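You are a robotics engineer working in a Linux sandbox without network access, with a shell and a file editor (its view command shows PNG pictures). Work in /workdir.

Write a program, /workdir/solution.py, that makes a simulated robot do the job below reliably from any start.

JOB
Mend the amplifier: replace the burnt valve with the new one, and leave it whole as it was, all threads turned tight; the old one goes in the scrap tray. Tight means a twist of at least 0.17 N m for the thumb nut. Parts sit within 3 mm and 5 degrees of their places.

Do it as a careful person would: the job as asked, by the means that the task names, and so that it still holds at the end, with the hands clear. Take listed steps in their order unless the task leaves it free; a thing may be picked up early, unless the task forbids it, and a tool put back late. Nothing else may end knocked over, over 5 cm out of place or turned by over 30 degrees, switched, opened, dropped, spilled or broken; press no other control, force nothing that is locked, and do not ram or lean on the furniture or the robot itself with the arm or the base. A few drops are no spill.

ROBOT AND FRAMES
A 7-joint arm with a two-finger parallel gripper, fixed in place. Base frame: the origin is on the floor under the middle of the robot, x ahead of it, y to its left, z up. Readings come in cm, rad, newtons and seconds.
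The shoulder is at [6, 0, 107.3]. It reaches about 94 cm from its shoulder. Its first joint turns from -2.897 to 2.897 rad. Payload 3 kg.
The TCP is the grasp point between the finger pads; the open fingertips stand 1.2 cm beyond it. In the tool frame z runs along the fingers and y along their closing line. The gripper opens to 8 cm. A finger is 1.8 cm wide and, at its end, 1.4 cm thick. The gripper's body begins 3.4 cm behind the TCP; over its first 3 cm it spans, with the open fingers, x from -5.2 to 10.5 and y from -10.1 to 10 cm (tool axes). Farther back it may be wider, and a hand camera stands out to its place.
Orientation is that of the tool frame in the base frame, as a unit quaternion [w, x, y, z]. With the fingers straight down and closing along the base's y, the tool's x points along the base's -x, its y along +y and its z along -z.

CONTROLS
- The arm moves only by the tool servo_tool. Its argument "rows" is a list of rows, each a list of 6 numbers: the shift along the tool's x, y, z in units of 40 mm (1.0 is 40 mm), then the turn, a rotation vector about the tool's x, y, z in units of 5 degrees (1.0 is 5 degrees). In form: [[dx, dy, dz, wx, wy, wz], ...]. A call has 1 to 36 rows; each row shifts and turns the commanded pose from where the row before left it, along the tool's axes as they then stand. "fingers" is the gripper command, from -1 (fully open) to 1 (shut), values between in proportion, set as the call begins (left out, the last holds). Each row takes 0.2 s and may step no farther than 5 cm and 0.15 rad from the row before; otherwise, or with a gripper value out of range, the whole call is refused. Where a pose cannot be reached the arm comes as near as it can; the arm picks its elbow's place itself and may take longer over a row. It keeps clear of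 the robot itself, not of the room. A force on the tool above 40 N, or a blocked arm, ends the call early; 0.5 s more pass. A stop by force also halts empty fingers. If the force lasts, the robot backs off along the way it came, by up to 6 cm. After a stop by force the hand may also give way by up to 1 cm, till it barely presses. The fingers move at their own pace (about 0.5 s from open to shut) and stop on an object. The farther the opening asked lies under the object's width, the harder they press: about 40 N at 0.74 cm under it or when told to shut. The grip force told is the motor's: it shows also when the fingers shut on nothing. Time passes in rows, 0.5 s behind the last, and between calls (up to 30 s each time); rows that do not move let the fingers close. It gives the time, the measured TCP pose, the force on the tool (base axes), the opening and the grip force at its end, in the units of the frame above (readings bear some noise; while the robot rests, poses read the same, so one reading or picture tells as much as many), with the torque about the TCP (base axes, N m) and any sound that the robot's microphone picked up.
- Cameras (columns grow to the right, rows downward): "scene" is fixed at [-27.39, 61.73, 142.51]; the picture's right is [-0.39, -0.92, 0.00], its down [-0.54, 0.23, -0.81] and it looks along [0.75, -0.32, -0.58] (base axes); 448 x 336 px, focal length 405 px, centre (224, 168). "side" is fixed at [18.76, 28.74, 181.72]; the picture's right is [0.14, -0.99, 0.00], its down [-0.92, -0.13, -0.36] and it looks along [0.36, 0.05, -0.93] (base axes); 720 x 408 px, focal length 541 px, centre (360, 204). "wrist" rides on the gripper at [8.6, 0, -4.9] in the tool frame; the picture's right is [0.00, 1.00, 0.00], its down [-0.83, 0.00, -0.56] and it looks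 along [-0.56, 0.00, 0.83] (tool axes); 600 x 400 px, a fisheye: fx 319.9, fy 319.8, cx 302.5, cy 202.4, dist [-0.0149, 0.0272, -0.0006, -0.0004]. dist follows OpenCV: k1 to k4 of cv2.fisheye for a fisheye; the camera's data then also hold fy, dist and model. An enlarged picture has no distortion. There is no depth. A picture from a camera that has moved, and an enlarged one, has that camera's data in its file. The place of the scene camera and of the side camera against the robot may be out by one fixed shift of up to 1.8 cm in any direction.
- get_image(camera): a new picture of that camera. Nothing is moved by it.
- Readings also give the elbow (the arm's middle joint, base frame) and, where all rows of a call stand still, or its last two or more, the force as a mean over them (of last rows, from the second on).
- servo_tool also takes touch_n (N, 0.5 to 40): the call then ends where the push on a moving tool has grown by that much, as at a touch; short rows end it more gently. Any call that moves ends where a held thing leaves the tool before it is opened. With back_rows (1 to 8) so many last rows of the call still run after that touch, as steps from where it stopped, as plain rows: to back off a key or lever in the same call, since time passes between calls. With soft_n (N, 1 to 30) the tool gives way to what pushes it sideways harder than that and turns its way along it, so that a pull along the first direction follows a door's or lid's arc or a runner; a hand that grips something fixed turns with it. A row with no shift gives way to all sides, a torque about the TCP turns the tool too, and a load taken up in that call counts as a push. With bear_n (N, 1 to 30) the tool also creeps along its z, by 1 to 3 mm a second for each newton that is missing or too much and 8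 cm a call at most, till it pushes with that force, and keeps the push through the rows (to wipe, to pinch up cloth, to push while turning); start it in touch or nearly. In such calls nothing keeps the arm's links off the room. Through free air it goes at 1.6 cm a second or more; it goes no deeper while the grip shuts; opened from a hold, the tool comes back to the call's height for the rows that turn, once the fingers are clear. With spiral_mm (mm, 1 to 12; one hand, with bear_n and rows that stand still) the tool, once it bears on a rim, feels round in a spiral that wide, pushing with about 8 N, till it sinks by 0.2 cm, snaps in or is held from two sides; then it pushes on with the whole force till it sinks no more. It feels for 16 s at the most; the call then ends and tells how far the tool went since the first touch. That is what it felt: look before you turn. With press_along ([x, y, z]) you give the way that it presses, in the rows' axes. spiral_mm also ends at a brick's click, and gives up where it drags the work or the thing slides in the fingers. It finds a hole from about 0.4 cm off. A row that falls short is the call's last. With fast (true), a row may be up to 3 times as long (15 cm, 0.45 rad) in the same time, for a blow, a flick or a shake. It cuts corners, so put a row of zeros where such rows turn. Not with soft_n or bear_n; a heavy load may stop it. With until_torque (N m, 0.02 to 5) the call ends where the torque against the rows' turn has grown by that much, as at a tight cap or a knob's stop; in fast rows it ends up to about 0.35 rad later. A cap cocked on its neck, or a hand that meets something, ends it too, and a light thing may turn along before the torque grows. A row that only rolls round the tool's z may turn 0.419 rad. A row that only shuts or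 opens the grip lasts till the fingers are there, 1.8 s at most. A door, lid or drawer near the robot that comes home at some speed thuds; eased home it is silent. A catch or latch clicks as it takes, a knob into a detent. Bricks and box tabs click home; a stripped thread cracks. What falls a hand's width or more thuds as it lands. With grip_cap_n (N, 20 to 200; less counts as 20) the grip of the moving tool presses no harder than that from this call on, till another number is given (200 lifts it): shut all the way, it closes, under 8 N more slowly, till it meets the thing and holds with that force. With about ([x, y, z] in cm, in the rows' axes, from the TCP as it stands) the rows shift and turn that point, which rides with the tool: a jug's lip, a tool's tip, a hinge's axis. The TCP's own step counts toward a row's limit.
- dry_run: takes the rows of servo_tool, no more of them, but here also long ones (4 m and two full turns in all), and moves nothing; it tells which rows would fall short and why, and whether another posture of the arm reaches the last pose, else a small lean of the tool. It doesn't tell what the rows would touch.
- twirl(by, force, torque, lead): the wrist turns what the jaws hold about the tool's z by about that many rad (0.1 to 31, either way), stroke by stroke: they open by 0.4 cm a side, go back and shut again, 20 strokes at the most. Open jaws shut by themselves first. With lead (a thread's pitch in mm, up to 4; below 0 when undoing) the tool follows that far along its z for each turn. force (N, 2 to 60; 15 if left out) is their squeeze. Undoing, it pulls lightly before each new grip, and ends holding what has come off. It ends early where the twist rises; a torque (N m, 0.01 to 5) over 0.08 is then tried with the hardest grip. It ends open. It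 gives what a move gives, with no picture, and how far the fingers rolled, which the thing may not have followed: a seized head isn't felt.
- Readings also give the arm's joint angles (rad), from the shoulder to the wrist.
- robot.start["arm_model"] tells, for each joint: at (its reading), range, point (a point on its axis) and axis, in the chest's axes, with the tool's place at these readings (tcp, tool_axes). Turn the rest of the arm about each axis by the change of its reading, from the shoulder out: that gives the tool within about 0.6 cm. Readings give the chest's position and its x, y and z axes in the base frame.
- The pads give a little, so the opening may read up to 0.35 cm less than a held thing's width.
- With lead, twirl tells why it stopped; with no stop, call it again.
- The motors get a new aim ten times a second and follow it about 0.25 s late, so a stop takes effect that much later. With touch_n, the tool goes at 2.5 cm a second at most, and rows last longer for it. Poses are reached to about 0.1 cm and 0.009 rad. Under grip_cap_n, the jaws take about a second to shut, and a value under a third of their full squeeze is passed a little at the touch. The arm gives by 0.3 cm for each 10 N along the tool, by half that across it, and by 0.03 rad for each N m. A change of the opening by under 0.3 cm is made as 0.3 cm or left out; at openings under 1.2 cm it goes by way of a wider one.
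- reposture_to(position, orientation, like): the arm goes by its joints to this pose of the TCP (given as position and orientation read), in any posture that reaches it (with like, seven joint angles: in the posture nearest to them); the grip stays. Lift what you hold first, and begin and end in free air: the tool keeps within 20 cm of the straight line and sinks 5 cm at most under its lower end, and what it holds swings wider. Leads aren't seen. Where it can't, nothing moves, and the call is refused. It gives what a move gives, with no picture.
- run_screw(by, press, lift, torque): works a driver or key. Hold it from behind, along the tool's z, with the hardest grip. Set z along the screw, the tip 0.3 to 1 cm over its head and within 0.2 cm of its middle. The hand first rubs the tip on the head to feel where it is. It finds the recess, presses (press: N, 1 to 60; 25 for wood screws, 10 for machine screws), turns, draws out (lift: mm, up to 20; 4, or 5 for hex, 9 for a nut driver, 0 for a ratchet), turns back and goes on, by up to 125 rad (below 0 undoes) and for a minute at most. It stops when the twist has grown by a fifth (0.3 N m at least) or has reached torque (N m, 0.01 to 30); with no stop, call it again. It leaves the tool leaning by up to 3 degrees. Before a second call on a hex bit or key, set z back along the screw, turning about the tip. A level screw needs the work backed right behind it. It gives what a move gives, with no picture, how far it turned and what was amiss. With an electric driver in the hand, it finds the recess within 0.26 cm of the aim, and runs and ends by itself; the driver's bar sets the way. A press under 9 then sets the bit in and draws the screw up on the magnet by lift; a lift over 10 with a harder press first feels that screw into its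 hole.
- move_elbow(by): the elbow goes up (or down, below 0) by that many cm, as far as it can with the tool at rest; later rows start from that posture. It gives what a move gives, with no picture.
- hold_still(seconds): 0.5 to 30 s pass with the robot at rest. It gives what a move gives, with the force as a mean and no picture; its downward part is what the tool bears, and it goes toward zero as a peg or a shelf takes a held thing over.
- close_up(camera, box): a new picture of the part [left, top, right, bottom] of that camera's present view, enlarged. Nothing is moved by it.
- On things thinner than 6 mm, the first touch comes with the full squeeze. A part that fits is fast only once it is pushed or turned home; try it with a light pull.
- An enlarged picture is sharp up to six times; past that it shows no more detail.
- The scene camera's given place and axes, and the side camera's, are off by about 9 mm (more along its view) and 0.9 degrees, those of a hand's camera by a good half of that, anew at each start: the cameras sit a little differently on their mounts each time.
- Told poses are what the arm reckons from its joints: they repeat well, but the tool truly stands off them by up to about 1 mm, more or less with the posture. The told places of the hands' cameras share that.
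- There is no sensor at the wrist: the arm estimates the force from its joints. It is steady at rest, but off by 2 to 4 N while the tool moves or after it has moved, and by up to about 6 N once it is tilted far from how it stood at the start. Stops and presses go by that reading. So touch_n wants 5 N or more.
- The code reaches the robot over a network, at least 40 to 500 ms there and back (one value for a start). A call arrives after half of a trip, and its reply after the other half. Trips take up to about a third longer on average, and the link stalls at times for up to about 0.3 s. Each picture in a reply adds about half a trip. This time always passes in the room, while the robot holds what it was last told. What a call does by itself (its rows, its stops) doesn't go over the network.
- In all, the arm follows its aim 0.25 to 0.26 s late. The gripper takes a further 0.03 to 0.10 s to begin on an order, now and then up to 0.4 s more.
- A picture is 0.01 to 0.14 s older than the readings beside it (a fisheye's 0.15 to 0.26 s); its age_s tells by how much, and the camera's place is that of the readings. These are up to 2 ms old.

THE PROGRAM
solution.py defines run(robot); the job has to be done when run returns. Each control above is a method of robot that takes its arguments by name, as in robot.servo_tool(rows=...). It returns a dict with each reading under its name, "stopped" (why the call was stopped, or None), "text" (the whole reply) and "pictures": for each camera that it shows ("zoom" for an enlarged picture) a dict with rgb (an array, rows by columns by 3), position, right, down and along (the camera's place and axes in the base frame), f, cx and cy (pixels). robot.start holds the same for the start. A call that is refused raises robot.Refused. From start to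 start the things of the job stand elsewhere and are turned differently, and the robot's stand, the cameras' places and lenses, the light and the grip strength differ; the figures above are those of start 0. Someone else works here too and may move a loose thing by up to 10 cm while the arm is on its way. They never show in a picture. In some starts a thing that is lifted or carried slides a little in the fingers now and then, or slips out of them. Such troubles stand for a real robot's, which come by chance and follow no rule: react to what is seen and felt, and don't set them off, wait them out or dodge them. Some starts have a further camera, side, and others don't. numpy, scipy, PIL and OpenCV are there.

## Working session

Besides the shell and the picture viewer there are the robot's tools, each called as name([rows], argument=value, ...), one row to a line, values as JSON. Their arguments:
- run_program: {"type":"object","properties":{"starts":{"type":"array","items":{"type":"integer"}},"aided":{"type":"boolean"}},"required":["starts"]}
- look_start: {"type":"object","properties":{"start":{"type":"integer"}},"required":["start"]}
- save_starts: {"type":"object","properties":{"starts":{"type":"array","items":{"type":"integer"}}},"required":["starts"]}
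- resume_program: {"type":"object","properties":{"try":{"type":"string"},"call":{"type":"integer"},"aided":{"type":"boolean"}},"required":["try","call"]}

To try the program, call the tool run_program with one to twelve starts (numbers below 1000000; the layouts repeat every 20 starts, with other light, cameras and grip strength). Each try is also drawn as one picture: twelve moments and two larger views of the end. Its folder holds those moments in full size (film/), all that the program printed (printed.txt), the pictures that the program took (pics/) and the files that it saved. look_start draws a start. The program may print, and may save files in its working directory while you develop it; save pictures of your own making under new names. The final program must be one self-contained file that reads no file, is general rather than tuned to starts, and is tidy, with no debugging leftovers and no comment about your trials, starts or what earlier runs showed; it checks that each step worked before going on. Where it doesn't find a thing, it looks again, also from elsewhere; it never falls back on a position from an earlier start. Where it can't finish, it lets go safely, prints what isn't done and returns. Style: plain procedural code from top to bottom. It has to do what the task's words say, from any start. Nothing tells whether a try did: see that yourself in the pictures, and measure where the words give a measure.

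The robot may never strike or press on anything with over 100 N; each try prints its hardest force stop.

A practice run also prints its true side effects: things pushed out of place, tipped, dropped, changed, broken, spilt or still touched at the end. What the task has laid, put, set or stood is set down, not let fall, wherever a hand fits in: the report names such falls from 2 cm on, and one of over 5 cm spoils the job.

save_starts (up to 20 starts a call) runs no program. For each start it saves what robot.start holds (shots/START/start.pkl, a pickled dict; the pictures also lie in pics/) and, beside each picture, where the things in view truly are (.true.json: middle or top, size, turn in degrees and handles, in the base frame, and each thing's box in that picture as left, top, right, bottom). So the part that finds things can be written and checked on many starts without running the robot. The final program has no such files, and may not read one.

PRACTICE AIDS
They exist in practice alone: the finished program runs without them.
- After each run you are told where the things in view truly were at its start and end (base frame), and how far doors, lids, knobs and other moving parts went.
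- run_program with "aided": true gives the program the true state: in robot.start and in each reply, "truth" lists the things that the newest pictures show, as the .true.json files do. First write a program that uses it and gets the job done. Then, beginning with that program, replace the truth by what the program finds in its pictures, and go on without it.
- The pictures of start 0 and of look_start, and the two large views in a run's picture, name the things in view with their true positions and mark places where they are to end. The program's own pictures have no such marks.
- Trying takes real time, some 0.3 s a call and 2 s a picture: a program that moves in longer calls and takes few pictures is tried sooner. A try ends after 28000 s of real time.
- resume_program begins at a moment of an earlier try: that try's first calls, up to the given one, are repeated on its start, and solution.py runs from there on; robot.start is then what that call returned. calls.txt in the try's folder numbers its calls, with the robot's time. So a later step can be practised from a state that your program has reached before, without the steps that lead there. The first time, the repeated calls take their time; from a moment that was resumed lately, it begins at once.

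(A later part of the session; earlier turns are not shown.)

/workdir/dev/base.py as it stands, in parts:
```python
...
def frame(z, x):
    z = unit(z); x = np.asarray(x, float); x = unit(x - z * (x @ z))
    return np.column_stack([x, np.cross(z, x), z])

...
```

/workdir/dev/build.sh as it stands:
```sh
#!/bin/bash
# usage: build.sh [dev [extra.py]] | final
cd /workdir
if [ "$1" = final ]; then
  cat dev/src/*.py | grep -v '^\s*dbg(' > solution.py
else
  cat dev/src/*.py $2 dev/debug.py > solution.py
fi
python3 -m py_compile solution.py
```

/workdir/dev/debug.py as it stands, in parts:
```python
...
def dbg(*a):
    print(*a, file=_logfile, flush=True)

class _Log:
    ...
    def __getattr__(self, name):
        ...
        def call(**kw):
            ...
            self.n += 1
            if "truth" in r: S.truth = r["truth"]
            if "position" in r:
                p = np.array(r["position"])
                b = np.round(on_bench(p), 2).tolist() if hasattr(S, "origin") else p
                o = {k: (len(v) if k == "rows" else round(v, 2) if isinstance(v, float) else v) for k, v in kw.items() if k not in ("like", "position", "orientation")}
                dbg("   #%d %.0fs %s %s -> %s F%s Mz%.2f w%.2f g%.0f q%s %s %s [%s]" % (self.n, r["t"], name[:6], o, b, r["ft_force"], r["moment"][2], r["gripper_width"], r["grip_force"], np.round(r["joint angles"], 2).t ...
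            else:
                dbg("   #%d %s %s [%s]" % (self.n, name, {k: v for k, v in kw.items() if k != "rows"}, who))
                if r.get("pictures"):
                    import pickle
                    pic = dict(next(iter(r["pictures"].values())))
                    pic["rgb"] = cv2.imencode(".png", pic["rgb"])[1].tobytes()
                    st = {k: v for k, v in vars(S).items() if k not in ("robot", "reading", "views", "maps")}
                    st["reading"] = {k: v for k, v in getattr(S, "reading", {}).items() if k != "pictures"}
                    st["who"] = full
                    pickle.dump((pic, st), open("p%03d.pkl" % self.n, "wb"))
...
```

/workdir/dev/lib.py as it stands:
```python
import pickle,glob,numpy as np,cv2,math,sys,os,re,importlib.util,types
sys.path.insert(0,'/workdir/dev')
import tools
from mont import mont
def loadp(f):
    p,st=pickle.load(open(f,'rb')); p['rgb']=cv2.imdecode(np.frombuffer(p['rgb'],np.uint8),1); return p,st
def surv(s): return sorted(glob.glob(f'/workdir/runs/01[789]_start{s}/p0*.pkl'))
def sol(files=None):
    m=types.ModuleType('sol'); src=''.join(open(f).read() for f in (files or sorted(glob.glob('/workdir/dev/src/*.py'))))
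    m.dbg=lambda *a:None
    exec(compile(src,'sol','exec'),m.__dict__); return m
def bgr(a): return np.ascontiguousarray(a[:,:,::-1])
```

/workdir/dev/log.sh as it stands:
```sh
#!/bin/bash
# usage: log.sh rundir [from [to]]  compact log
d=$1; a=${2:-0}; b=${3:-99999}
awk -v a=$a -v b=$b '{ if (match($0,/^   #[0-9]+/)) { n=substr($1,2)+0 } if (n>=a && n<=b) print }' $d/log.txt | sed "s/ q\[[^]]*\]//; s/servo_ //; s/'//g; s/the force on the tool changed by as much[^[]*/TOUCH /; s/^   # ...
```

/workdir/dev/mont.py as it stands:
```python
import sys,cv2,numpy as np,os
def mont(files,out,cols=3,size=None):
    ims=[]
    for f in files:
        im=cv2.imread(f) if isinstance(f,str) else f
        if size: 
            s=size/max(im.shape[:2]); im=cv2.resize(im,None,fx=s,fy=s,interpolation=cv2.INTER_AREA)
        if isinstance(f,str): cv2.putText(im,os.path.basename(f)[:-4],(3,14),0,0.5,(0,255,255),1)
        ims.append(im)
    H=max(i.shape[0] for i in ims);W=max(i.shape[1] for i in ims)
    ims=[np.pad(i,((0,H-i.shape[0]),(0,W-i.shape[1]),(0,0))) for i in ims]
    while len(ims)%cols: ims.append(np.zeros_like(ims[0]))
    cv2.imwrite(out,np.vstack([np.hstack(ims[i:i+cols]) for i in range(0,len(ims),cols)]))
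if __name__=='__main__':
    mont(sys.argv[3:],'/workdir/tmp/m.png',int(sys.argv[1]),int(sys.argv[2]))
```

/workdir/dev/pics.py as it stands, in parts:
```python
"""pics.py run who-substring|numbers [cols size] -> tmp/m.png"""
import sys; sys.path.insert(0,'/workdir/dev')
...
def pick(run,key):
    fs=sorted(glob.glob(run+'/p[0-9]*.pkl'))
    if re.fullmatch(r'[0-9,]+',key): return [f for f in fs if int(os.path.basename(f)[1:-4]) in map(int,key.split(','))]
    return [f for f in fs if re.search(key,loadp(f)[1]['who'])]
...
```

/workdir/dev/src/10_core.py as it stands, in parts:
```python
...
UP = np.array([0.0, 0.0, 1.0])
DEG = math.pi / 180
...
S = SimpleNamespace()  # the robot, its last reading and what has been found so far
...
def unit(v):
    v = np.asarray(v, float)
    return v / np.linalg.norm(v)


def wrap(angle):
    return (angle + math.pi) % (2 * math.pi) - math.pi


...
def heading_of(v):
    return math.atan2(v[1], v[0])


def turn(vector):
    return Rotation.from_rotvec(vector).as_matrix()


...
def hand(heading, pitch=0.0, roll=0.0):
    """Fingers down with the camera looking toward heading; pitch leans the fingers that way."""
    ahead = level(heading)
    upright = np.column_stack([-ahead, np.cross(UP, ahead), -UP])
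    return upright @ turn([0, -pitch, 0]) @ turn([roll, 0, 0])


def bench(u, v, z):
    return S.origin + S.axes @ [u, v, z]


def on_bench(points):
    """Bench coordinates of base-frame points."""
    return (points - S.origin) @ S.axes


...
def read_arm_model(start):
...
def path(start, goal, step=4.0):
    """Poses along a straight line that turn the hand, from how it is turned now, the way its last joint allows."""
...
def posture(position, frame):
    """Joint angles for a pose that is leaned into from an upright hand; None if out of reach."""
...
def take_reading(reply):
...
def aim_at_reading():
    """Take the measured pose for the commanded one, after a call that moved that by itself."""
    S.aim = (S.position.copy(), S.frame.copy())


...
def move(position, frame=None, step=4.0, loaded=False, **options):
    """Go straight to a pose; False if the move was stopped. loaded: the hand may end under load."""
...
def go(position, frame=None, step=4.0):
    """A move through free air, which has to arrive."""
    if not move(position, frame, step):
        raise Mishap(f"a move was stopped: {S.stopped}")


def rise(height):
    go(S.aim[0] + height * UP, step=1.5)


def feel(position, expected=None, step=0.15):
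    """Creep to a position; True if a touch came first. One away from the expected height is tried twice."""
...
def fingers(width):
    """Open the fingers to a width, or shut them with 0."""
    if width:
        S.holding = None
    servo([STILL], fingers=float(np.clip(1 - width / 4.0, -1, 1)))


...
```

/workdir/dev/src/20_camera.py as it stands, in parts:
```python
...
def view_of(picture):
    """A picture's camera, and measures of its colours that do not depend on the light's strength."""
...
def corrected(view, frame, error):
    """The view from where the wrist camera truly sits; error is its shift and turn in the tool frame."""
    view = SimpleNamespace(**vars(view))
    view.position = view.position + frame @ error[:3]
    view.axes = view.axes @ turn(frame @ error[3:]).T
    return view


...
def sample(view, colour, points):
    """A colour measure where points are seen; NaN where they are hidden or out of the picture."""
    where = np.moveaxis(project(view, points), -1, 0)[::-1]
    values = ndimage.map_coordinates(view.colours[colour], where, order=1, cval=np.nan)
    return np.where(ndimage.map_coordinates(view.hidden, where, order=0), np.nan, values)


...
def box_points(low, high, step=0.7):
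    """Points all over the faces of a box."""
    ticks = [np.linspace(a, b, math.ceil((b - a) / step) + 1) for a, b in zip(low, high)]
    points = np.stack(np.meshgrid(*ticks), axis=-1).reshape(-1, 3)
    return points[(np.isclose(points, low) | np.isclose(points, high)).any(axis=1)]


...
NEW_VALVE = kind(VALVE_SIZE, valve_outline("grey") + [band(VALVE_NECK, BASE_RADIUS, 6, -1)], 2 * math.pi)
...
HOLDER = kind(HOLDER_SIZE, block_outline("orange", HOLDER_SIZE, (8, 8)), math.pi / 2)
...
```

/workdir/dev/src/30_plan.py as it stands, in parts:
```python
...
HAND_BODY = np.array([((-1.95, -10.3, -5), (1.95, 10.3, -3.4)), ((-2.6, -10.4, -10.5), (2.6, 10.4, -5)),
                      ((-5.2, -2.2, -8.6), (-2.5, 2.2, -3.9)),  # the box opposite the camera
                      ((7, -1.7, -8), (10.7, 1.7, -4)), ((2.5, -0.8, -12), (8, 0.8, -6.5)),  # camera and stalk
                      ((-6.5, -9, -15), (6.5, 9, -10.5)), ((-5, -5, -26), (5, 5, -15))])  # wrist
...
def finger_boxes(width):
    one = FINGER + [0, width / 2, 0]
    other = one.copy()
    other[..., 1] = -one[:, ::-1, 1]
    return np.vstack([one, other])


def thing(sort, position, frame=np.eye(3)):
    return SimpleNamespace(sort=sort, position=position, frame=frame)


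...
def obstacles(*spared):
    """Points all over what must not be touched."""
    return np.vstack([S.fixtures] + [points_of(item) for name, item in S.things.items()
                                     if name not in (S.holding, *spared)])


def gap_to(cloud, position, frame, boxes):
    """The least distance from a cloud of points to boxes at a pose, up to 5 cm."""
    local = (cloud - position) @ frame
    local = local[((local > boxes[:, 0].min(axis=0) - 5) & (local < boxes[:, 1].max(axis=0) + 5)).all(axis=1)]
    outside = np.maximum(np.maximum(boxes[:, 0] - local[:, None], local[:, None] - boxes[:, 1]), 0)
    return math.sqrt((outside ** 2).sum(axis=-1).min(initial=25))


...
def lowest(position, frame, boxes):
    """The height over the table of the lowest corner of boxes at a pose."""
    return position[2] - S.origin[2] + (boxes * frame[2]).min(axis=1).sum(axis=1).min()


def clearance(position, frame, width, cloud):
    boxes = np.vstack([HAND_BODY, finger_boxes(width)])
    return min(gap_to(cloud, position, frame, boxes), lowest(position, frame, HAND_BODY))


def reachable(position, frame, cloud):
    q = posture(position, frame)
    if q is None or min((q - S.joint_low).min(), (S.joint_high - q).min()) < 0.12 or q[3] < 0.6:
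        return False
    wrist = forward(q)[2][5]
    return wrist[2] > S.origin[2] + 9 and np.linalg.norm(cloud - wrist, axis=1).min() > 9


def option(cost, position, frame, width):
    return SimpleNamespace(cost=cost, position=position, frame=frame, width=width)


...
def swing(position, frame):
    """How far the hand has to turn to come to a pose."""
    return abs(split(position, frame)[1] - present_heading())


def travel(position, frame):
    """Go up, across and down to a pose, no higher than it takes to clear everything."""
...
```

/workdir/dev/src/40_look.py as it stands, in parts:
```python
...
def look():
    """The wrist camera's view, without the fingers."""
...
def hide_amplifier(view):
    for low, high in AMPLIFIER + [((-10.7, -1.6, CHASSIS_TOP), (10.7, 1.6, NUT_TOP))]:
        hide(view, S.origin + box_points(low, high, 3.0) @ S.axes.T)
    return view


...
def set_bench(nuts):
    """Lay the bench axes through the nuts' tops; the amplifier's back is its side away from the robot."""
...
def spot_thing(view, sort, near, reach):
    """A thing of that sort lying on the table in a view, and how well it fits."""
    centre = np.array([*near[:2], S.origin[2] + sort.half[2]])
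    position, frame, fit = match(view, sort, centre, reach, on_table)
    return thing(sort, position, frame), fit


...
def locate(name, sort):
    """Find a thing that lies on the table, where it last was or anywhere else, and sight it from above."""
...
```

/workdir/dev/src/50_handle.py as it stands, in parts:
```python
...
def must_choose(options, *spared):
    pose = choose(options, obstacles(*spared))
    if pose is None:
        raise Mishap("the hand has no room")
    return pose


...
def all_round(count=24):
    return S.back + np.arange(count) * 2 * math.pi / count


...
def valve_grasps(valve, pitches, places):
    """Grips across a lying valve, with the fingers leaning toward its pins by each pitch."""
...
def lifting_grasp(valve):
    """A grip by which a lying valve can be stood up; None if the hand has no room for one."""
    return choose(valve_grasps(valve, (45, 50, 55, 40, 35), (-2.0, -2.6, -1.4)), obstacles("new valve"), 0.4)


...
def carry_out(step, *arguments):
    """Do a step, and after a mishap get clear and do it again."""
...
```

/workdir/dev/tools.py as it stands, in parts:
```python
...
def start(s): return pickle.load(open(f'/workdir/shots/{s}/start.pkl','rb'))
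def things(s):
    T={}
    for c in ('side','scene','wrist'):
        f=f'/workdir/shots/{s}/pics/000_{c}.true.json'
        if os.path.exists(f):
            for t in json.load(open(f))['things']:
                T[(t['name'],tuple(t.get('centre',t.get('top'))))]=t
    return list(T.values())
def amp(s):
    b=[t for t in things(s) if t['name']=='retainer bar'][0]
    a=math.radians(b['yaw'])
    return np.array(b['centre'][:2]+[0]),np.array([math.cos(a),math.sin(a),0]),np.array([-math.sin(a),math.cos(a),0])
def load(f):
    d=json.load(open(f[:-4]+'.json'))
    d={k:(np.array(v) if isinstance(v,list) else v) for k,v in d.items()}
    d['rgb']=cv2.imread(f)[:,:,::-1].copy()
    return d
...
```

```bash
cd /workdir && cat > tmp/t9.py <<'E'
import sys,time; sys.path.insert(0,'dev')
from lib import *
m=sol(); globals().update({k:v for k,v in vars(m).items() if not k.startswith('__')})
for s in [1,2,3,4,5,6,7,9,11,12,14]:
    f=sorted(glob.glob(f'runs/028_start{s}/p*.pkl'))[-1]
    p,st=loadp(f); vars(S).update(st)
    v=hide_amplifier(corrected(view_of(p),S.frame,S.camera_error))
    valve,fit=spot_thing(v,NEW_VALVE,S.things['new valve'].position,4); S.things['new valve']=valve
    cloud=obstacles('new valve')
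    print(s,on_bench(valve.position).round(1)[:2],'pins',(valve.frame[:,0]@S.axes).round(2)[:2],'sh',on_bench(S.shoulder).round()[:2])
    for pitch in (55,45,35):
        o=valve_grasps(valve,(pitch,),(-2,))[1]; P,R=o.position,o.frame; q=posture(P,R)
        print('    ',pitch,[float(round(gap_to(cloud,P,R,b[None]),1)) for b in np.vstack([HAND_BODY,finger_boxes(4.2)])],round(lowest(P,R,HAND_BODY),1),reachable(P,R,cloud),reachable(P+8*UP,R,cloud),None if q is None else q.round(2)[[2,3,5,6]]) if pitch!=55 else 0
E
python3 tmp/t9.py
```

```text
1 [-17.4 -12. ] pins [-0.36 -0.93] sh [-14. -52.]
     45 [0.5, 0.0, 0.0, 5.0, 4.1, 0.0, 0.0, 2.5, 1.3, 5.0, 3.7] 0.8 False True [0.04 2.08 1.19 0.17]
     35 [1.2, 0.2, 0.0, 5.0, 5.0, 0.0, 0.0, 2.5, 1.3, 5.0, 4.0] 1.9 True True [0.05 2.22 0.97 0.19]
2 [ -2.9 -11.9] pins [-0.13 -0.99] sh [-25. -57.]
     45 [0.0, 0.0, 0.0, 5.0, 1.7, 0.0, 0.0, 2.4, 0.3, 3.1, 1.2] 0.8 False True [-0.03  1.62  1.43 -0.17]
     35 [0.0, 0.0, 0.0, 5.0, 3.5, 0.0, 0.0, 2.4, 0.7, 3.1, 1.6] 1.9 True True [-0.03  1.8   1.19 -0.18]
3 [-29.4   3.6] pins [-0.85 -0.52] sh [-15. -57.]
     45 [0.0, 0.0, 3.2, 5.0, 5.0, 0.0, 0.0, 5.0, 4.8, 1.8, 1.7] 0.8 True True [0.16 1.5  1.21 0.7 ]
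     35 [0.2, 0.0, 3.7, 5.0, 5.0, 0.0, 0.0, 5.0, 5.0, 1.8, 1.6] 1.9 True True [0.16 1.61 1.03 0.75]
4 [-24.4   1.7] pins [1. 0.] sh [-10. -52.]
     45 [1.9, 3.1, 3.0, 5.0, 5.0, 5.0, 5.0, 0.0, 0.0, 4.7, 4.7] 0.8 True True [-0.16  1.83  1.06 -0.6 ]
     35 [2.1, 3.4, 3.0, 5.0, 5.0, 5.0, 5.0, 0.0, 0.0, 4.7, 4.7] 1.9 True True [-0.18  1.93  0.88 -0.68]
5 [-25.7   5.5] pins [-0.64 -0.77] sh [-14. -57.]
     45 [0.0, 0.0, 0.0, 5.0, 5.0, 0.0, 0.0, 4.2, 2.7, 4.6, 3.9] 0.8 True True [0.1  1.07 1.55 0.58]
     35 [0.0, 0.0, 0.8, 5.0, 5.0, 0.0, 0.0, 4.3, 3.1, 4.7, 4.1] 1.9 True True [0.09 1.29 1.31 0.58]
6 [-17.8 -13.9] pins [-0.7   0.71] sh [-10. -52.]
     45 [3.4, 4.7, 5.0, 5.0, 5.0, 5.0, 5.0, 5.0, 5.0, 5.0, 5.0] 0.8 False False None
     35 [3.1, 4.4, 5.0, 5.0, 5.0, 5.0, 5.0, 5.0, 5.0, 5.0, 5.0] 1.9 False False None
7 [-24.5  -5.5] pins [-0.32  0.95] sh [-19. -67.]
     45 [0.8, 2.1, 3.3, 5.0, 5.0, 5.0, 5.0, 3.7, 4.3, 0.0, 0.0] 0.8 False False None
     35 [0.3, 1.7, 3.3, 5.0, 5.0, 5.0, 5.0, 3.7, 4.2, 0.0, 0.0] 1.9 False False [ 0.35  2.27 -0.44 -3.57]
9 [-16.4 -12.5] pins [ 0.25 -0.97] sh [-10. -72.]
     45 [0.0, 0.0, 1.1, 5.0, 4.6, 0.0, 2.1, 3.5, 3.7, 0.0, 0.3] 0.8 True True [-0.01  0.88  1.8  -0.1 ]
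     35 [0.0, 0.0, 1.1, 5.0, 5.0, 0.5, 2.4, 3.5, 3.7, 0.0, 0.3] 1.9 True True [-0.01  1.25  1.47 -0.1 ]
11 [-31.7   4.9] pins [-0.38 -0.93] sh [-20. -52.]
     45 [0.5, 0.0, 0.0, 5.0, 4.9, 0.0, 0.0, 3.6, 3.7, 0.0, 0.0] 0.8 False True [0.06 1.26 1.56 0.36]
     35 [1.2, 1.3, 0.4, 5.0, 5.0, 0.0, 0.0, 3.6, 3.7, 0.0, 0.0] 1.9 True True [0.06 1.48 1.3  0.36]
12 [-29.6  -2.9] pins [-0.97  0.25] sh [-10. -71.]
     45 [0.5, 1.2, 0.0, 5.0, 5.0, 0.0, 2.5, 1.5, 0.5, 1.8, 1.3] 0.8 True True [0.27 1.63 0.61 0.99]
     35 [1.2, 2.1, 0.0, 5.0, 5.0, 1.1, 2.5, 1.5, 0.8, 1.9, 1.5] 1.9 True True [0.4  1.66 0.46 1.34]
14 [-22.1 -10. ] pins [0.41 0.91] sh [-25. -62.]
     45 [2.4, 4.0, 5.0, 5.0, 5.0, 5.0, 5.0, 1.6, 1.4, 5.0, 5.0] 0.8 False False None
     35 [2.5, 4.1, 5.0, 5.0, 5.0, 5.0, 5.0, 1.6, 1.3, 5.0, 5.0] 1.9 False True None
```

```bash
cd /workdir && cat > dev/layouts.py <<'E'
"""offline planner states for the 20 layouts -> tmp/layouts.pkl"""
import sys,time; sys.path.insert(0,'/workdir/dev')
from lib import *
m=sol(); globals().update({k:v for k,v in vars(m).items() if not k.startswith('__')})
out={}
for s in range(20):
    st=tools.start(s); o,u,v=tools.amp(s); read_arm_model(st); S.holding=None
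    set_bench(np.array([o+[0,0,90.2]-9.2*u,o+[0,0,90.2]+9.2*u])); S.front=-21
    S.wood=(.25,-.45); p=loadp(surv(s)[8])[0]
    before = np.array([bench(a, b, 0) for a in range(-20, 21) for b in range(-17, -8)])
    S.wood=[np.nanmedian(sample(view_of(p),c,before)) for c in ('warm','cool')]
    view=hide_amplifier(view_of(p))
    h,f1=spot_thing(view,HOLDER,view.position,24); n,f2=spot_thing(view,NEW_VALVE,view.position,24)
    true=[np.array(t['centre']) for t in tools.things(s) if t['name']=='valve' and t['centre'][2]<77]
    if true: d=(true[0]-n.position)*[1,1,0]; n.position+=d; h.position+=d
    out[s]=dict(origin=S.origin,holder=(h.position,h.frame),valve=(n.position,n.frame))
    print(s,on_bench(n.position).round(1)[:2],round(wrap(heading_of(n.frame[:,0]@S.axes))/DEG),on_bench(h.position).round(1)[:2],round(wrap(heading_of(h.frame[:,0]@S.axes))/DEG)%90,round(f1,2),round(f2,2),'sh',on_bench(S.shoulder).round()[:2])
pickle.dump(out,open('/workdir/tmp/layouts.pkl','wb'))
E
python3 dev/layouts.py
cat >> dev/lib.py <<'E'
def layout(m,s):
    """put layout s into module m's state, as after survey"""
    L=pickle.load(open('/workdir/tmp/layouts.pkl','rb'))[s]; S=m.S; st=tools.start(s); o,u,v=tools.amp(s)
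    m.read_arm_model(st); S.holding=None; S.heard=''; m.take_reading(st); m.aim_at_reading()
    m.set_bench(np.array([o+[0,0,90.2]-9.2*u,o+[0,0,90.2]+9.2*u])); S.front=-21
    S.fixtures = S.origin + np.vstack([m.box_points(*box) for box in m.AMPLIFIER] + [m.BEHIND]+[np.array([(a,b,z) for a in range(-60,-50) for b in range(-15,16) for z in (2,4.5)])]) @ S.axes.T
    S.things={"bar": m.thing(m.BAR, m.bench(0, 0, m.BAR_TOP - 0.5), S.axes),'tray':m.thing(m.TRAY,m.bench(26,-1,1.5),m.turn(S.back*m.UP)),'holder':m.thing(m.HOLDER,*L['holder']),'new valve':m.thing(m.NEW_VALVE,*L['valve'])}
    for side, u in (("left", -1), ("right", 1)):
        S.things[side + " nut"] = m.thing(m.NUT, m.bench(u * 9.2, 0, 15.55))
        S.things[side + " valve"] = m.thing(m.STANDING_VALVE, m.bench(u * 3.6, 0, 9.15), S.axes)
    S.joints=m.posture(m.bench(-20,-10,20),m.hand(S.back)); S.position=m.bench(-20,-10,20); S.frame=m.hand(S.back); m.aim_at_reading()
    S.camera=np.array([8.6,0,-4.9]); S.place={}
E
cat > tmp/t10.py <<'E'
import sys,time; sys.path.insert(0,'dev')
from lib import *
m=sol(); globals().update({k:v for k,v in vars(m).items() if not k.startswith('__')})
ims=[]
for s in range(20):
    layout(m,s); im=np.full((230,300,3),255,np.uint8)
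    def px(P): b=on_bench(P); return np.stack([(b[...,0]+45)*6,(16-b[...,1])*6],-1).astype(int)
    for x,y in px(obstacles()[obstacles()[:,2]<S.origin[2]+6]): cv2.circle(im,(x,y),1,(90,90,90),-1)
    v=S.things['new valve']; cv2.arrowedLine(im,tuple(px(v.position)),tuple(px(v.position+7*v.frame[:,0])),(0,0,255),2)
    cloud=obstacles('new valve'); best=(-1,)
    for side,pitch,roll,along,z in itertools.product((0,math.pi),(0,-15,15,-30),(0,12,-12),(-2.6,-1.5,-0.3,2.0),(1.7,2.2)):
        fr=turn(roll*DEG*v.frame[:,0])@hand(heading_of(v.frame[:,0])+side,pitch*DEG)
        up=turn(roll*DEG*v.frame[:,0])@UP
        P=v.position+along*v.frame[:,0]+(z-1.55)*up
        w=4.0 if along<1 else 4.2
        g=min(clearance(P,fr,w,cloud),lowest(P,fr,finger_boxes(w))+0.5)
        if g>best[0]+0.05 and reachable(P,fr,cloud): best=(round(g,2),round(side),pitch,roll,along,z)
    l=lifting_grasp(v)
    cv2.putText(im,'%d %s %s'%(s,'L' if l else '',' '.join(map(str,best))),(2,222),0,0.5,(255,0,0),1); ims.append(im)
mont(ims,'tmp/m.png',5)
E
python3 tmp/t10.py
```

```text
0 [-35.2  -3.8] 50 [-24.9  -3.8] 88 0.78 0.81 sh [ -5. -62.]
1 [-17.5 -12. ] -112 [-25.   -3.6] 89 0.82 0.8 sh [-14. -52.]
2 [ -3. -12.] -95 [-24.5  -3.8] 1 0.75 0.76 sh [-25. -57.]
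3 [-29.4   3.5] -147 [-24.8  -4.1] 89 0.78 0.68 sh [-15. -57.]
4 [-24.4   1.6] 3 [-25.   -3.6] 2 0.77 0.77 sh [-10. -52.]
5 [-25.7   5.5] -130 [-24.9  -3.9] 89 0.79 0.72 sh [-14. -57.]
6 [-17.9 -13.9] 134 [-24.9  -3.5] 0 0.8 0.86 sh [-10. -52.]
7 [-24.5  -5.3] 108 [-29.7  -7.4] 76 0.83 0.84 sh [-19. -67.]
8 [-19.7   6.2] 139 [-24.9  -3.9] 89 0.8 0.72 sh [-30. -57.]
9 [-16.4 -12.4] -76 [-11.  -11.7] 37 0.81 0.8 sh [-10. -72.]
10 [-14.8 -14.4] -113 [-20.6 -13.7] 83 0.71 0.86 sh [-15. -57.]
11 [-31.6   5. ] -108 [-25.7   7. ] 63 0.63 0.71 sh [-20. -52.]
12 [-29.7  -3. ] 167 [-22.   -2.8] 73 0.75 0.71 sh [-10. -72.]
13 [-18.5   7.6] -86 [-24.7  -3.2] 0 0.65 0.67 sh [ -5. -62.]
14 [-21.9 -10. ] 65 [-14.3 -12.2] 3 0.84 0.83 sh [-25. -62.]
15 [-34.4  -5.2] -24 [-24.9  -3.7] 89 0.79 0.73 sh [-20. -72.]
16 [-19.    5.1] -66 [-25.   -3.5] 2 0.73 0.71 sh [ -5. -67.]
17 [-21.1 -10.6] -174 [-24.8  -3.8] 0 0.63 0.84 sh [-10. -67.]
18 [-18.5  -2.2] 79 [-25.   -3.8] 1 0.79 0.79 sh [-15. -55.]
19 [-19.9   2.7] 163 [-25.   -3.9] 0 0.82 0.78 sh [-34. -62.]
```

View /workdir/tmp/m.png

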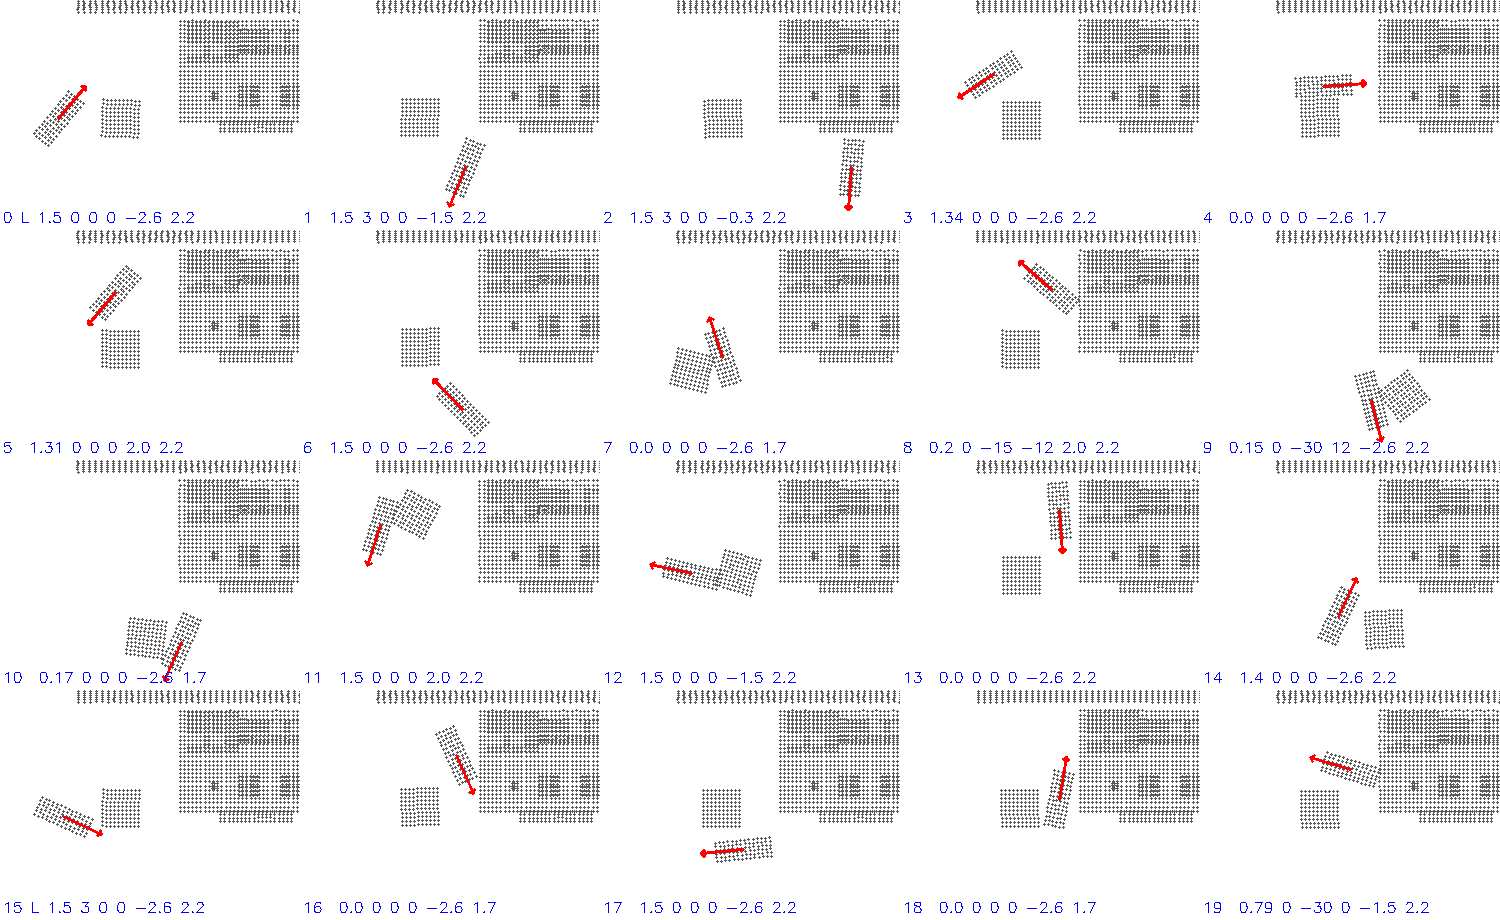

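```bash
cd /workdir
cat > tmp/x1.py <<'E'

def stroke(valve, shift, bear):
    options = []
    for heading, pitch, along in itertools.product(all_round(), (0, 10, 20), (-2.5, -1.2, 0.3, 2.0)):
        frame = hand(heading, pitch * DEG)
        top = valve.position + along * valve.frame[:, 0] + (1.6 if along > 1 else 1.45) * UP
        across = shift - (shift @ valve.frame[:, 0]) * valve.frame[:, 0]
        position = top - frame @ [0.8 if pitch else 0, 0, 1.2] - (0 if pitch else across / 4)
        if clearance(position + shift, frame, 0, obstacles("new valve")) > 0.3:
            options.append(option(0.2 * pitch + 0.3 * abs(along) + 0.1 * swing(position, frame) + 0.5 * abs(frame[:, 0] @ unit(shift)), position, frame, 0))
    pose = must_choose(options, "new valve")
    dbg("stroke", (shift @ S.axes).round(1), "at", ((pose.position - valve.position) @ valve.frame).round(1), "z", (pose.frame[:, 2] @ S.axes).round(2), "y", (pose.frame[:, 1] @ S.axes).round(2))
    fingers(0)
    travel(pose.position + 2.5 * UP, pose.frame)
    feel(pose.position - 0.5 * UP, pose.position[2])
    if bear:
        move(S.aim[0] + shift, step=0.15, loaded=True, bear_n=5, press_along=list(-UP @ S.frame))
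    else:
        move(S.aim[0] - 0.12 * UP, loaded=True)
        move(S.aim[0] + shift, step=0.15, loaded=True)
    look()
    go(S.aim[0] + 0.6 * UP, step=0.1)
    rise(2)
    fingers(8)
    new, _ = locate("new valve", NEW_VALVE)
    dbg("moved", ((new.position - valve.position) @ S.axes).round(2), "turned", round(wrap(heading_of(new.frame[:, 0]) - heading_of(valve.frame[:, 0])) / DEG, 1))
    return new

def run(robot):
    S.robot, S.holding, S.heard = robot, None, ""
    S.wood, S.camera_error = (0.25, -0.45), np.zeros(6)
    S.place = {}
    take_reading(robot.start)
    aim_at_reading()
    read_arm_model(robot.start)
    S.camera = (np.array(robot.start["pictures"]["wrist"]["position"]) - S.position) @ S.frame
    for step in (find_amplifier, calibrate, survey):
        carry_out(step)
    carry_out(lambda: None)
    locate("holder", HOLDER)
    valve, _ = locate("new valve", NEW_VALVE)
    u, v, _ = on_bench(valve.position)
    def side(way): return valve.frame[:, 1] * np.sign(valve.frame[:, 1] @ S.axes @ way)
    def ax(way): return valve.frame[:, 0] * np.sign(valve.frame[:, 0] @ S.axes @ way)
    if u > -21 and v > 3:
        for bear in (0, 1, 0):
            valve = stroke(valve, 3 * side([-1, 0, 0]), bear)
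    elif u > -21:
        for bear in (0, 1):
            valve = stroke(valve, 4 * ax([0, -1, 0]), bear)
        valve = stroke(valve, 4 * side([1, 0, 0]), 0)
    else:
        for bear in (0, 1):
            valve = stroke(valve, 3 * side([0, 1, 0]), bear)
        valve = stroke(valve, 4 * ax([-1, 0, 0]), 0)
E
dev/build.sh dev tmp/x1.py
```

```text
(no output)
```

run_program(starts=[4,13,16,18], aided=true)

```text
start 4: the program ran to its end; ended at 172 s after 109 calls; force stops 0; side effects: none; picture: runs/029_start4/film.png
truly, at the start (base frame, cm): retainer bar middle [49.7, 29.2, 88.4], turned -45.0 degrees; valve middle [47.2, 31.7, 83.2], turned -45.0 degrees; valve middle [33.6, 47.6, 75.5], turned 55.0 degrees; thumb nut middle [43.2, 35.7, 89.5], turned -45.0 degrees; thumb nut middle [56.2, 22.7, 89.5], turned -45.0 degrees; burnt valve middle [52.3, 26.7, 83.2], turned -45.0 degrees; scrap tray top [67.4, 10.1, 74.4], turned -45.0 degrees; valve amplifier middle [52.0, 31.5, 82.1], turned -45.0 degrees; scrap tray middle [67.4, 10.1, 75.5], turned -45.0 degrees
truly, at the end (base frame, cm): retainer bar middle [49.7, 29.2, 88.4], turned -45.0 degrees; valve middle [47.2, 31.7, 83.2], turned -45.0 degrees; valve middle [32.9, 52.7, 75.5], turned 44.0 degrees; thumb nut middle [43.2, 35.7, 89.5], turned -45.0 degrees; thumb nut middle [56.2, 22.7, 89.5], turned -45.0 degrees; burnt valve middle [52.3, 26.7, 83.2], turned -45.0 degrees; scrap tray top [67.4, 10.1, 74.4], turned -45.0 degrees; valve holder middle [29.2, 44.1, 75.1], turned -45.0 degrees; knurled bushing middle [6.6, 58.7, 74.4], turned -45.0 degrees; valve amplifier middle [52.0, 31.5, 82.1], turned -45.0 degrees

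start 13: the program ran to its end; ended at 172 s after 102 calls; force stops 0; side effects: none; picture: runs/029_start13/film.png
truly, at the start (base frame, cm): retainer bar middle [53.2, 39.8, 88.4], turned -45.0 degrees; valve middle [50.7, 42.4, 83.2], turned -45.0 degrees; valve middle [45.5, 58.2, 75.5], turned -33.0 degrees; thumb nut middle [46.7, 46.3, 89.5], turned -45.0 degrees; thumb nut middle [59.8, 33.3, 89.5], turned -45.0 degrees; burnt valve middle [55.8, 37.3, 83.2], turned -45.0 degrees; scrap tray top [70.9, 20.7, 74.4], turned -45.0 degrees; knurled bushing middle [6.5, 65.6, 74.4], turned -45.0 degrees
truly, at the end (base frame, cm): retainer bar middle [53.2, 39.8, 88.4], turned -45.0 degrees; valve middle [50.7, 42.4, 83.2], turned -45.0 degrees; valve middle [44.2, 59.7, 75.5], turned 144.0 degrees; thumb nut middle [46.7, 46.3, 89.5], turned -45.0 degrees; thumb nut middle [59.8, 33.3, 89.5], turned -45.0 degrees; burnt valve middle [55.8, 37.3, 83.2], turned -45.0 degrees; scrap tray top [70.9, 20.7, 74.4], turned -45.0 degrees; valve amplifier middle [55.6, 42.1, 82.1], turned -45.0 degrees; amplifier leaflet middle [65.3, 63.8, 87.3], turned -43.0 degrees; valve holder middle [32.7, 54.7, 75.1], turned -45.0 degrees; scrap tray middle [70.9, 20.7, 75.5], turned -45.0 degrees

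start 16: the program crashed; ended at 68 s after 52 calls; force stops 0; side effects: none; picture: runs/029_start16/film.png
truly, at the start (base frame, cm): retainer bar middle [56.8, 43.3, 88.4], turned -45.0 degrees; valve middle [54.2, 45.9, 83.2], turned -45.0 degrees; valve middle [47.0, 60.3, 75.5], turned -12.0 degrees; thumb nut middle [50.3, 49.9, 89.5], turned -45.0 degrees; thumb nut middle [63.3, 36.8, 89.5], turned -45.0 degrees; burnt valve middle [59.3, 40.8, 83.2], turned -45.0 degrees; scrap tray top [74.5, 24.3, 74.4], turned -45.0 degrees
truly, at the end (base frame, cm): retainer bar middle [56.8, 43.3, 88.4], turned -45.0 degrees; valve middle [54.2, 45.9, 83.2], turned -45.0 degrees; valve middle [47.0, 60.3, 75.5], turned -12.0 degrees; thumb nut middle [50.3, 49.9, 89.5], turned -45.0 degrees; thumb nut middle [63.3, 36.8, 89.5], turned -45.0 degrees; burnt valve middle [59.3, 40.8, 83.2], turned -45.0 degrees; scrap tray top [74.5, 24.3, 74.4], turned -45.0 degrees; valve holder middle [36.3, 58.2, 75.1], turned -45.0 degrees; knurled bushing middle [13.7, 72.8, 74.4], turned -45.0 degrees; valve amplifier middle [59.1, 45.7, 82.1], turned -45.0 degrees; knurled bushing middle [10.0, 69.2, 74.4], turned -45.0 degrees; knurled bushing middle [10.0, 76.5, 74.4], turned -45.0 degrees; amplifier leaflet middle [71.8, 71.8, 87.3], turned -46.0 degrees; knurled bushing middle [6.4, 72.8, 74.4], turned -45.0 degrees
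Traceback (most recent call last):
  File "solution.py", line 1389, in run
    _run(_Log(robot))
    ~~~~^^^^^^^^^^^^^
  File "solution.py", line 1326, in run
    locate("holder", HOLDER)
    ~~~~~~^^^^^^^^^^^^^^^^^^
  File "solution.py", line 818, in locate
    view = hide_amplifier(look_down(spot, height))
                          ~~~~~~~~~^^^^^^^^^^^^^^
  File "solution.py", line 634, in look_down
    travel(pose.position, pose.frame)
    ~~~~~~^^^^^^^^^^^^^^^^^^^^^^^^^^^
  File "solution.py", line 598, in travel
    go(over_goal, frame, step=3.0)
    ~~^^^^^^^^^^^^^^^^^^^^^^^^^^^^
  File "solution.py", line 234, in go
    if not move(position, frame, step):
           ~~~~^^^^^^^^^^^^^^^^^^^^^^^
  File "solution.py", line 223, in move
    raise Mishap("the arm fell short of a pose")
<run_path>.Mishap: the arm fell short of a pose

start 18: the program ran to its end; ended at 199 s after 112 calls; force stops 0; side effects: none; picture: runs/029_start18/film.png
truly, at the start (base frame, cm): retainer bar middle [60.8, -14.5, 88.4], turned -90.0 degrees; valve middle [60.8, -10.9, 83.2], turned -90.0 degrees; valve middle [58.6, 4.0, 75.5], turned 89.0 degrees; thumb nut middle [60.8, -5.3, 89.5], turned -90.0 degrees; thumb nut middle [60.8, -23.7, 89.5], turned -90.0 degrees; burnt valve middle [60.8, -18.1, 83.2], turned -90.0 degrees; scrap tray top [59.8, -40.5, 74.4], turned -90.0 degrees
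truly, at the end (base frame, cm): retainer bar middle [60.8, -14.5, 88.4], turned -90.0 degrees; valve middle [60.8, -10.9, 83.2], turned -90.0 degrees; valve middle [50.1, 3.5, 75.5], turned -102.0 degrees; thumb nut middle [60.8, -5.3, 89.5], turned -90.0 degrees; thumb nut middle [60.8, -23.7, 89.5], turned -90.0 degrees; burnt valve middle [60.8, -18.1, 83.2], turned -90.0 degrees; scrap tray top [59.8, -40.5, 74.4], turned -90.0 degrees; valve holder middle [56.8, 10.5, 75.1], turned -90.0 degrees; valve amplifier middle [64.1, -14.5, 82.1], turned -90.0 degrees; knurled bushing middle [51.2, 36.8, 74.4], turned -90.0 degrees; knurled bushing middle [46.0, 36.8, 74.4], turned -90.0 degrees; knurled bushing middle [51.2, 42.0, 74.4], turned -90.0 degrees; knurled bushing middle [46.0, 42.0, 74.4], turned -90.0 degrees; bone nut middle [48.3, 49.0, 75.1], turned 0.0 degrees; amplifier leaflet middle [88.7, -19.0, 87.3], turned -98.0 degrees
```

```bash
cd /workdir && for s in 4 13 16 18; do echo "-- $s"; W=150 dev/log.sh runs/029_start$s 50 | grep '^stroke\|^moved\|^locate new\|\[stroke\]\|feel<stroke\|mishap'; done
```

```text
-- 4
locate new valve [-24.4 1.7 1.55] 1.0 0.85
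stroke [-0.1 3. 0. ] at [ 0.3 -0.8 2.7] z [ 0. 0. -1.] y [-0.26 -0.97 0. ]
#61 92s {rows: 21,touch_n: 6} -> [-24.08,0.97,4.34] F[1.1,-0.8,2.1] Mz0.03 w0.00 g27 stopped in row 19: TOUCH [feel<stroke]
#62 94s {rows: 5,touch_n: 6} -> [-24.09,1.01,4.34] F[1.0,0.5,1.4] Mz-0.01 w0.00 g28 stopped in row 4: TOUCH [feel<stroke]
#63 95s {rows: 1} -> [-24.05,0.95,4.34] F[0.0,1.0,3.8] Mz0.01 w0.00 g27 [stroke]
#64 100s {rows: 21} -> [-24.1,3.99,4.28] F[0.7,-0.2,3.4] Mz0.04 w0.00 g27 [stroke]
#67 103s {rows: 6} -> [-24.11,4.01,4.77] F[-0.5,1.2,-1.3] Mz-0.10 w0.00 g27 [stroke]
locate new valve [-24.45 3.21 1.55] 1.6 0.84
moved [-0.05 1.51 0. ] turned 0.6
stroke [-0.1 3. 0. ] at [ 0.3 -0.7 2.7] z [ 0. 0. -1.] y [-0.26 -0.97 0. ]
#78 121s {rows: 20,touch_n: 6} -> [-24.2,2.49,4.42] F[1.2,-0.3,2.1] Mz0.06 w0.00 g28 stopped in row 19: TOUCH [feel<stroke]
#79 123s {rows: 5,touch_n: 6} -> [-24.16,2.49,4.42] F[1.7,0.1,-0.5] Mz0.05 w0.00 g28 stopped in row 4: TOUCH [feel<stroke]
#83 131s {rows: 6} -> [-24.23,5.45,4.68] F[1.3,1.1,-1.4] Mz-0.06 w0.00 g27 [stroke]
locate new valve [-24.46 4.72 1.55] 0.5 0.82
moved [-0.01 1.51 0. ] turned -1.1
stroke [-4. -0. 0.] at [0.3 0. 2.7] z [ 0. 0. -1.] y [ 0.87 -0.5 0. ]
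#93 149s {rows: 21,touch_n: 6} -> [-24.13,4.83,4.34] F[2.4,1.8,0.3] Mz0.08 w0.00 g27 stopped in row 21: TOUCH [feel<stroke]
#94 150s {rows: 5,touch_n: 6} -> [-24.13,4.77,4.34] F[2.8,0.0,-1.2] Mz0.11 w0.00 g27 stopped in row 4: TOUCH [feel<stroke]
#95 151s {rows: 1} -> [-24.11,4.8,4.33] F[2.3,-0.6,2.3] Mz0.10 w0.00 g27 [stroke]
#96 158s {rows: 27} -> [-28.04,4.86,4.35] F[2.5,-3.4,3.1] Mz0.01 w0.00 g27 [stroke]
#99 161s {rows: 6} -> [-28.14,4.82,4.81] F[1.8,0.7,-0.5] Mz-0.04 w0.00 g27 [stroke]
locate new valve [-28.36 4.79 1.55] 0.7 0.74
locate new valve [-28.36 4.79 1.55] 0.4 0.77
moved [-3.9 0.07 0. ] turned -0.2
-- 13
locate new valve [-18.44 7.46 1.55] -85.0 0.79
stroke [-3. -0.3 0. ] at [1.9 0.3 3. ] z [ 0.33 0.09 -0.94] y [-0.26 0.97 0. ]
#61 97s {rows: 21,touch_n: 6} -> [-18.04,5.57,4.68] F[-1.1,-0.6,1.9] Mz0.08 w0.00 g25 stopped in row 21: TOUCH [feel<stroke]
#62 98s {rows: 5,touch_n: 6} -> [-18.01,5.52,4.7] F[-1.1,-1.2,2.1] Mz0.03 w0.00 g25 stopped in row 4: TOUCH [feel<stroke]
#63 99s {rows: 1} -> [-18.03,5.51,4.68] F[-1.9,-2.0,4.3] Mz0.05 w0.00 g25 [stroke]
#64 104s {rows: 21} -> [-20.99,5.39,4.57] F[0.1,-1.5,-0.1] Mz0.03 w0.00 g25 [stroke]
#67 108s {rows: 6} -> [-20.97,5.41,5.16] F[-0.7,-0.8,0.5] Mz-0.03 w0.00 g25 [stroke]
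locate new valve [-18.07 7.54 1.55] -84.3 0.77
moved [0.37 0.07 0. ] turned 0.7
stroke [-3. -0.3 0. ] at [1.9 0.3 3. ] z [ 0.33 0.09 -0.94] y [-0.26 0.97 0. ]
#77 128s {rows: 20,touch_n: 6} -> [-17.57,5.69,4.6] F[-0.1,-1.2,2.2] Mz0.00 w0.00 g26 stopped in row 20: TOUCH [feel<stroke]
#81 136s {rows: 6} -> [-20.52,5.29,4.65] F[-0.2,-0.2,1.3] Mz-0.06 w0.00 g27 [stroke]
locate new valve [-19.53 7.55 1.55] -81.7 0.77
moved [-1.46 0.01 0. ] turned 2.6
stroke [-3. -0.4 0. ] at [2.1 0.6 2.9] z [ 0.17 -0. -0.98] y [0. 1. 0.]
#91 155s {rows: 20,touch_n: 6} -> [-18.61,5.54,4.55] F[0.6,-1.9,1.2] Mz-0.02 w0.00 g26 stopped in row 20: TOUCH [feel<stroke]
#92 156s {rows: 1} -> [-18.62,5.53,4.54] F[0.1,-2.1,2.6] Mz-0.02 w0.00 g26 [stroke]
#93 161s {rows: 20} -> [-21.63,5.13,4.46] F[0.8,-0.2,0.2] Mz0.03 w0.00 g26 [stroke]
#96 164s {rows: 6} -> [-21.59,5.16,5.06] F[0.2,-0.6,0.1] Mz0.02 w0.00 g26 [stroke]
locate new valve [-20.47 7.63 1.55] -81.2 0.75
moved [-0.94 0.08 0. ] turned 0.5
-- 16
-- 18
locate new valve [-18.54 -2.12 1.55] 78.8 0.89
stroke [-0.8 -3.9 0. ] at [0.3 0. 2.7] z [ 0. 0. -1.] y [0. 1. 0.]
#61 104s {rows: 20,touch_n: 6} -> [-18.5,-1.72,4.35] F[0.7,-2.0,1.2] Mz0.04 w0.00 g29 stopped in row 19: TOUCH [feel<stroke]
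#62 106s {rows: 5,touch_n: 6} -> [-18.5,-1.77,4.33] F[-0.8,0.3,1.8] Mz0.07 w0.00 g29 stopped in row 5: TOUCH [feel<stroke]
#63 107s {rows: 1} -> [-18.49,-1.75,4.32] F[-0.4,0.6,3.2] Mz0.06 w0.00 g30 [stroke]
#64 113s {rows: 27} -> [-19.33,-5.82,4.33] F[4.4,0.1,2.1] Mz-0.12 w0.00 g30 [stroke]
#67 117s {rows: 6} -> [-19.23,-5.88,4.78] F[2.0,0.9,-1.8] Mz-0.14 w0.00 g29 [stroke]
locate new valve [-19.22 -5.85 1.55] 79.5 0.85
locate new valve [-19.25 -5.94 1.55] 79.0 0.8
moved [-0.71 -3.82 0. ] turned 0.2
stroke [-0.8 -3.9 0. ] at [0.3 0. 2.7] z [ 0. 0. -1.] y [0. 1. 0.]
#81 142s {rows: 21,touch_n: 6} -> [-19.21,-5.56,4.34] F[2.2,-0.7,1.6] Mz0.04 w0.00 g29 stopped in row 21: TOUCH [feel<stroke]
#82 143s {rows: 5,touch_n: 6} -> [-19.21,-5.59,4.33] F[2.3,-1.1,1.2] Mz0.09 w0.00 g30 stopped in row 4: TOUCH [feel<stroke]
#86 153s {rows: 6} -> [-20.03,-9.69,4.69] F[1.4,-0.7,-1.2] Mz0.04 w0.00 g29 [stroke]
locate new valve [-20.05 -10.06 1.55] 79.1 0.82
locate new valve [-20.09 -10.13 1.55] 78.9 0.81
moved [-0.84 -4.19 0. ] turned -0.0
stroke [ 3.9 -0.8 0. ] at [0.3 1. 2.7] z [ 0. 0. -1.] y [-0.97 0.26 0. ]
#100 178s {rows: 20,touch_n: 6} -> [-21.02,-9.68,4.32] F[0.4,0.4,0.1] Mz0.12 w0.00 g28 stopped in row 18: TOUCH [feel<stroke]
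#101 179s {rows: 1} -> [-21.02,-9.65,4.32] F[0.8,0.6,1.7] Mz0.10 w0.00 g29 [stroke]
#102 185s {rows: 27} -> [-17.03,-10.41,4.36] F[0.4,0.6,2.5] Mz-0.04 w0.00 g28 [stroke]
#105 189s {rows: 6} -> [-17.01,-10.54,4.79] F[1.3,-0.8,-0.6] Mz-0.09 w0.00 g28 [stroke]
locate new valve [-18.04 -10.67 1.55] 79.2 0.86
moved [ 2.05 -0.54 0. ] turned 0.3
```

```bash
cd /workdir; grep -E '^   #(4[3-9]|5[0-9]) ' runs/029_start16/log.txt | sed 's/ F\[.*g[0-9]* q/ q/' | cut -c1-170; grep -h '#8[01] ' runs/029_start13/log.txt | cut -c1-250
```

```text
   #43 54s hold_s {'seconds': 0.5} -> [22.0, -10.01, 29.91] q[0.31, 0.48, 0.08, 1.43, -0.17, 1.55, -0.36]   [rest<look<survey]
   #44 get_image {'camera': 'wrist'} [look<survey]
   #45 58s servo_ {'rows': 15} -> [-21.92, -9.93, 30.07] q[0.74, 0.38, 0.36, 1.61, -0.03, 1.5, 0.32]   [travel<survey]
   #46 59s hold_s {'seconds': 0.5} -> [-21.96, -9.96, 30.04] q[0.74, 0.38, 0.36, 1.61, -0.03, 1.5, 0.32]   [rest<look<survey]
   #47 get_image {'camera': 'wrist'} [look<survey]
   #48 61s servo_ {'rows': 6} -> [-37.97, -10.0, 30.12] q[0.96, 0.61, 0.42, 1.3, -0.05, 1.58, 0.58]   [travel<survey]
   #49 62s hold_s {'seconds': 0.5} -> [-37.98, -10.03, 30.08] q[0.96, 0.6, 0.42, 1.3, -0.05, 1.58, 0.57]   [rest<look<survey]
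   #50 get_image {'camera': 'wrist'} [look<survey]
   #51 66s move_e {'by': 30} -> [-37.98, -10.03, 30.08] q[0.96, 0.6, 0.42, 1.3, -0.05, 1.58, 0.57]   [travel<look_down<locate]
   #52 68s servo_ {'rows': 6} -> [-29.47, -0.05, 30.01] q[1.06, 1.06, 0.3, 0.47, -0.27, 1.97, -0.04]   [travel<look_down<locate]
   #80 get_image {'camera': 'wrist'} [look<stroke]
   #81 136s servo_ {'rows': 6} -> [-20.52, 5.29, 4.65] F[-0.2, -0.2, 1.3] Mz-0.06 w0.00 g27 q[1.29, 0.85, -0.25, 1.61, -0.24, 0.75, 1.82]   [stroke]
```

```bash
cd /workdir && python3 - <<'E'
import sys; sys.path.insert(0,'dev')
from lib import *
ims=[]
for run in ('runs/027_start0',):
    for f in sorted(glob.glob(run+'/p[0-9]*.pkl')):
        p,st=loadp(f)
        if st['holding']:
            im=bgr(p['rgb']); cv2.putText(im,os.path.basename(f)[1:-4]+' '+st['who'][5:40],(3,18),0,0.6,(0,255,255),2); ims.append(im)
mont(ims[:12],'tmp/m.png',4,450)
E
```

```text
(no output)
```

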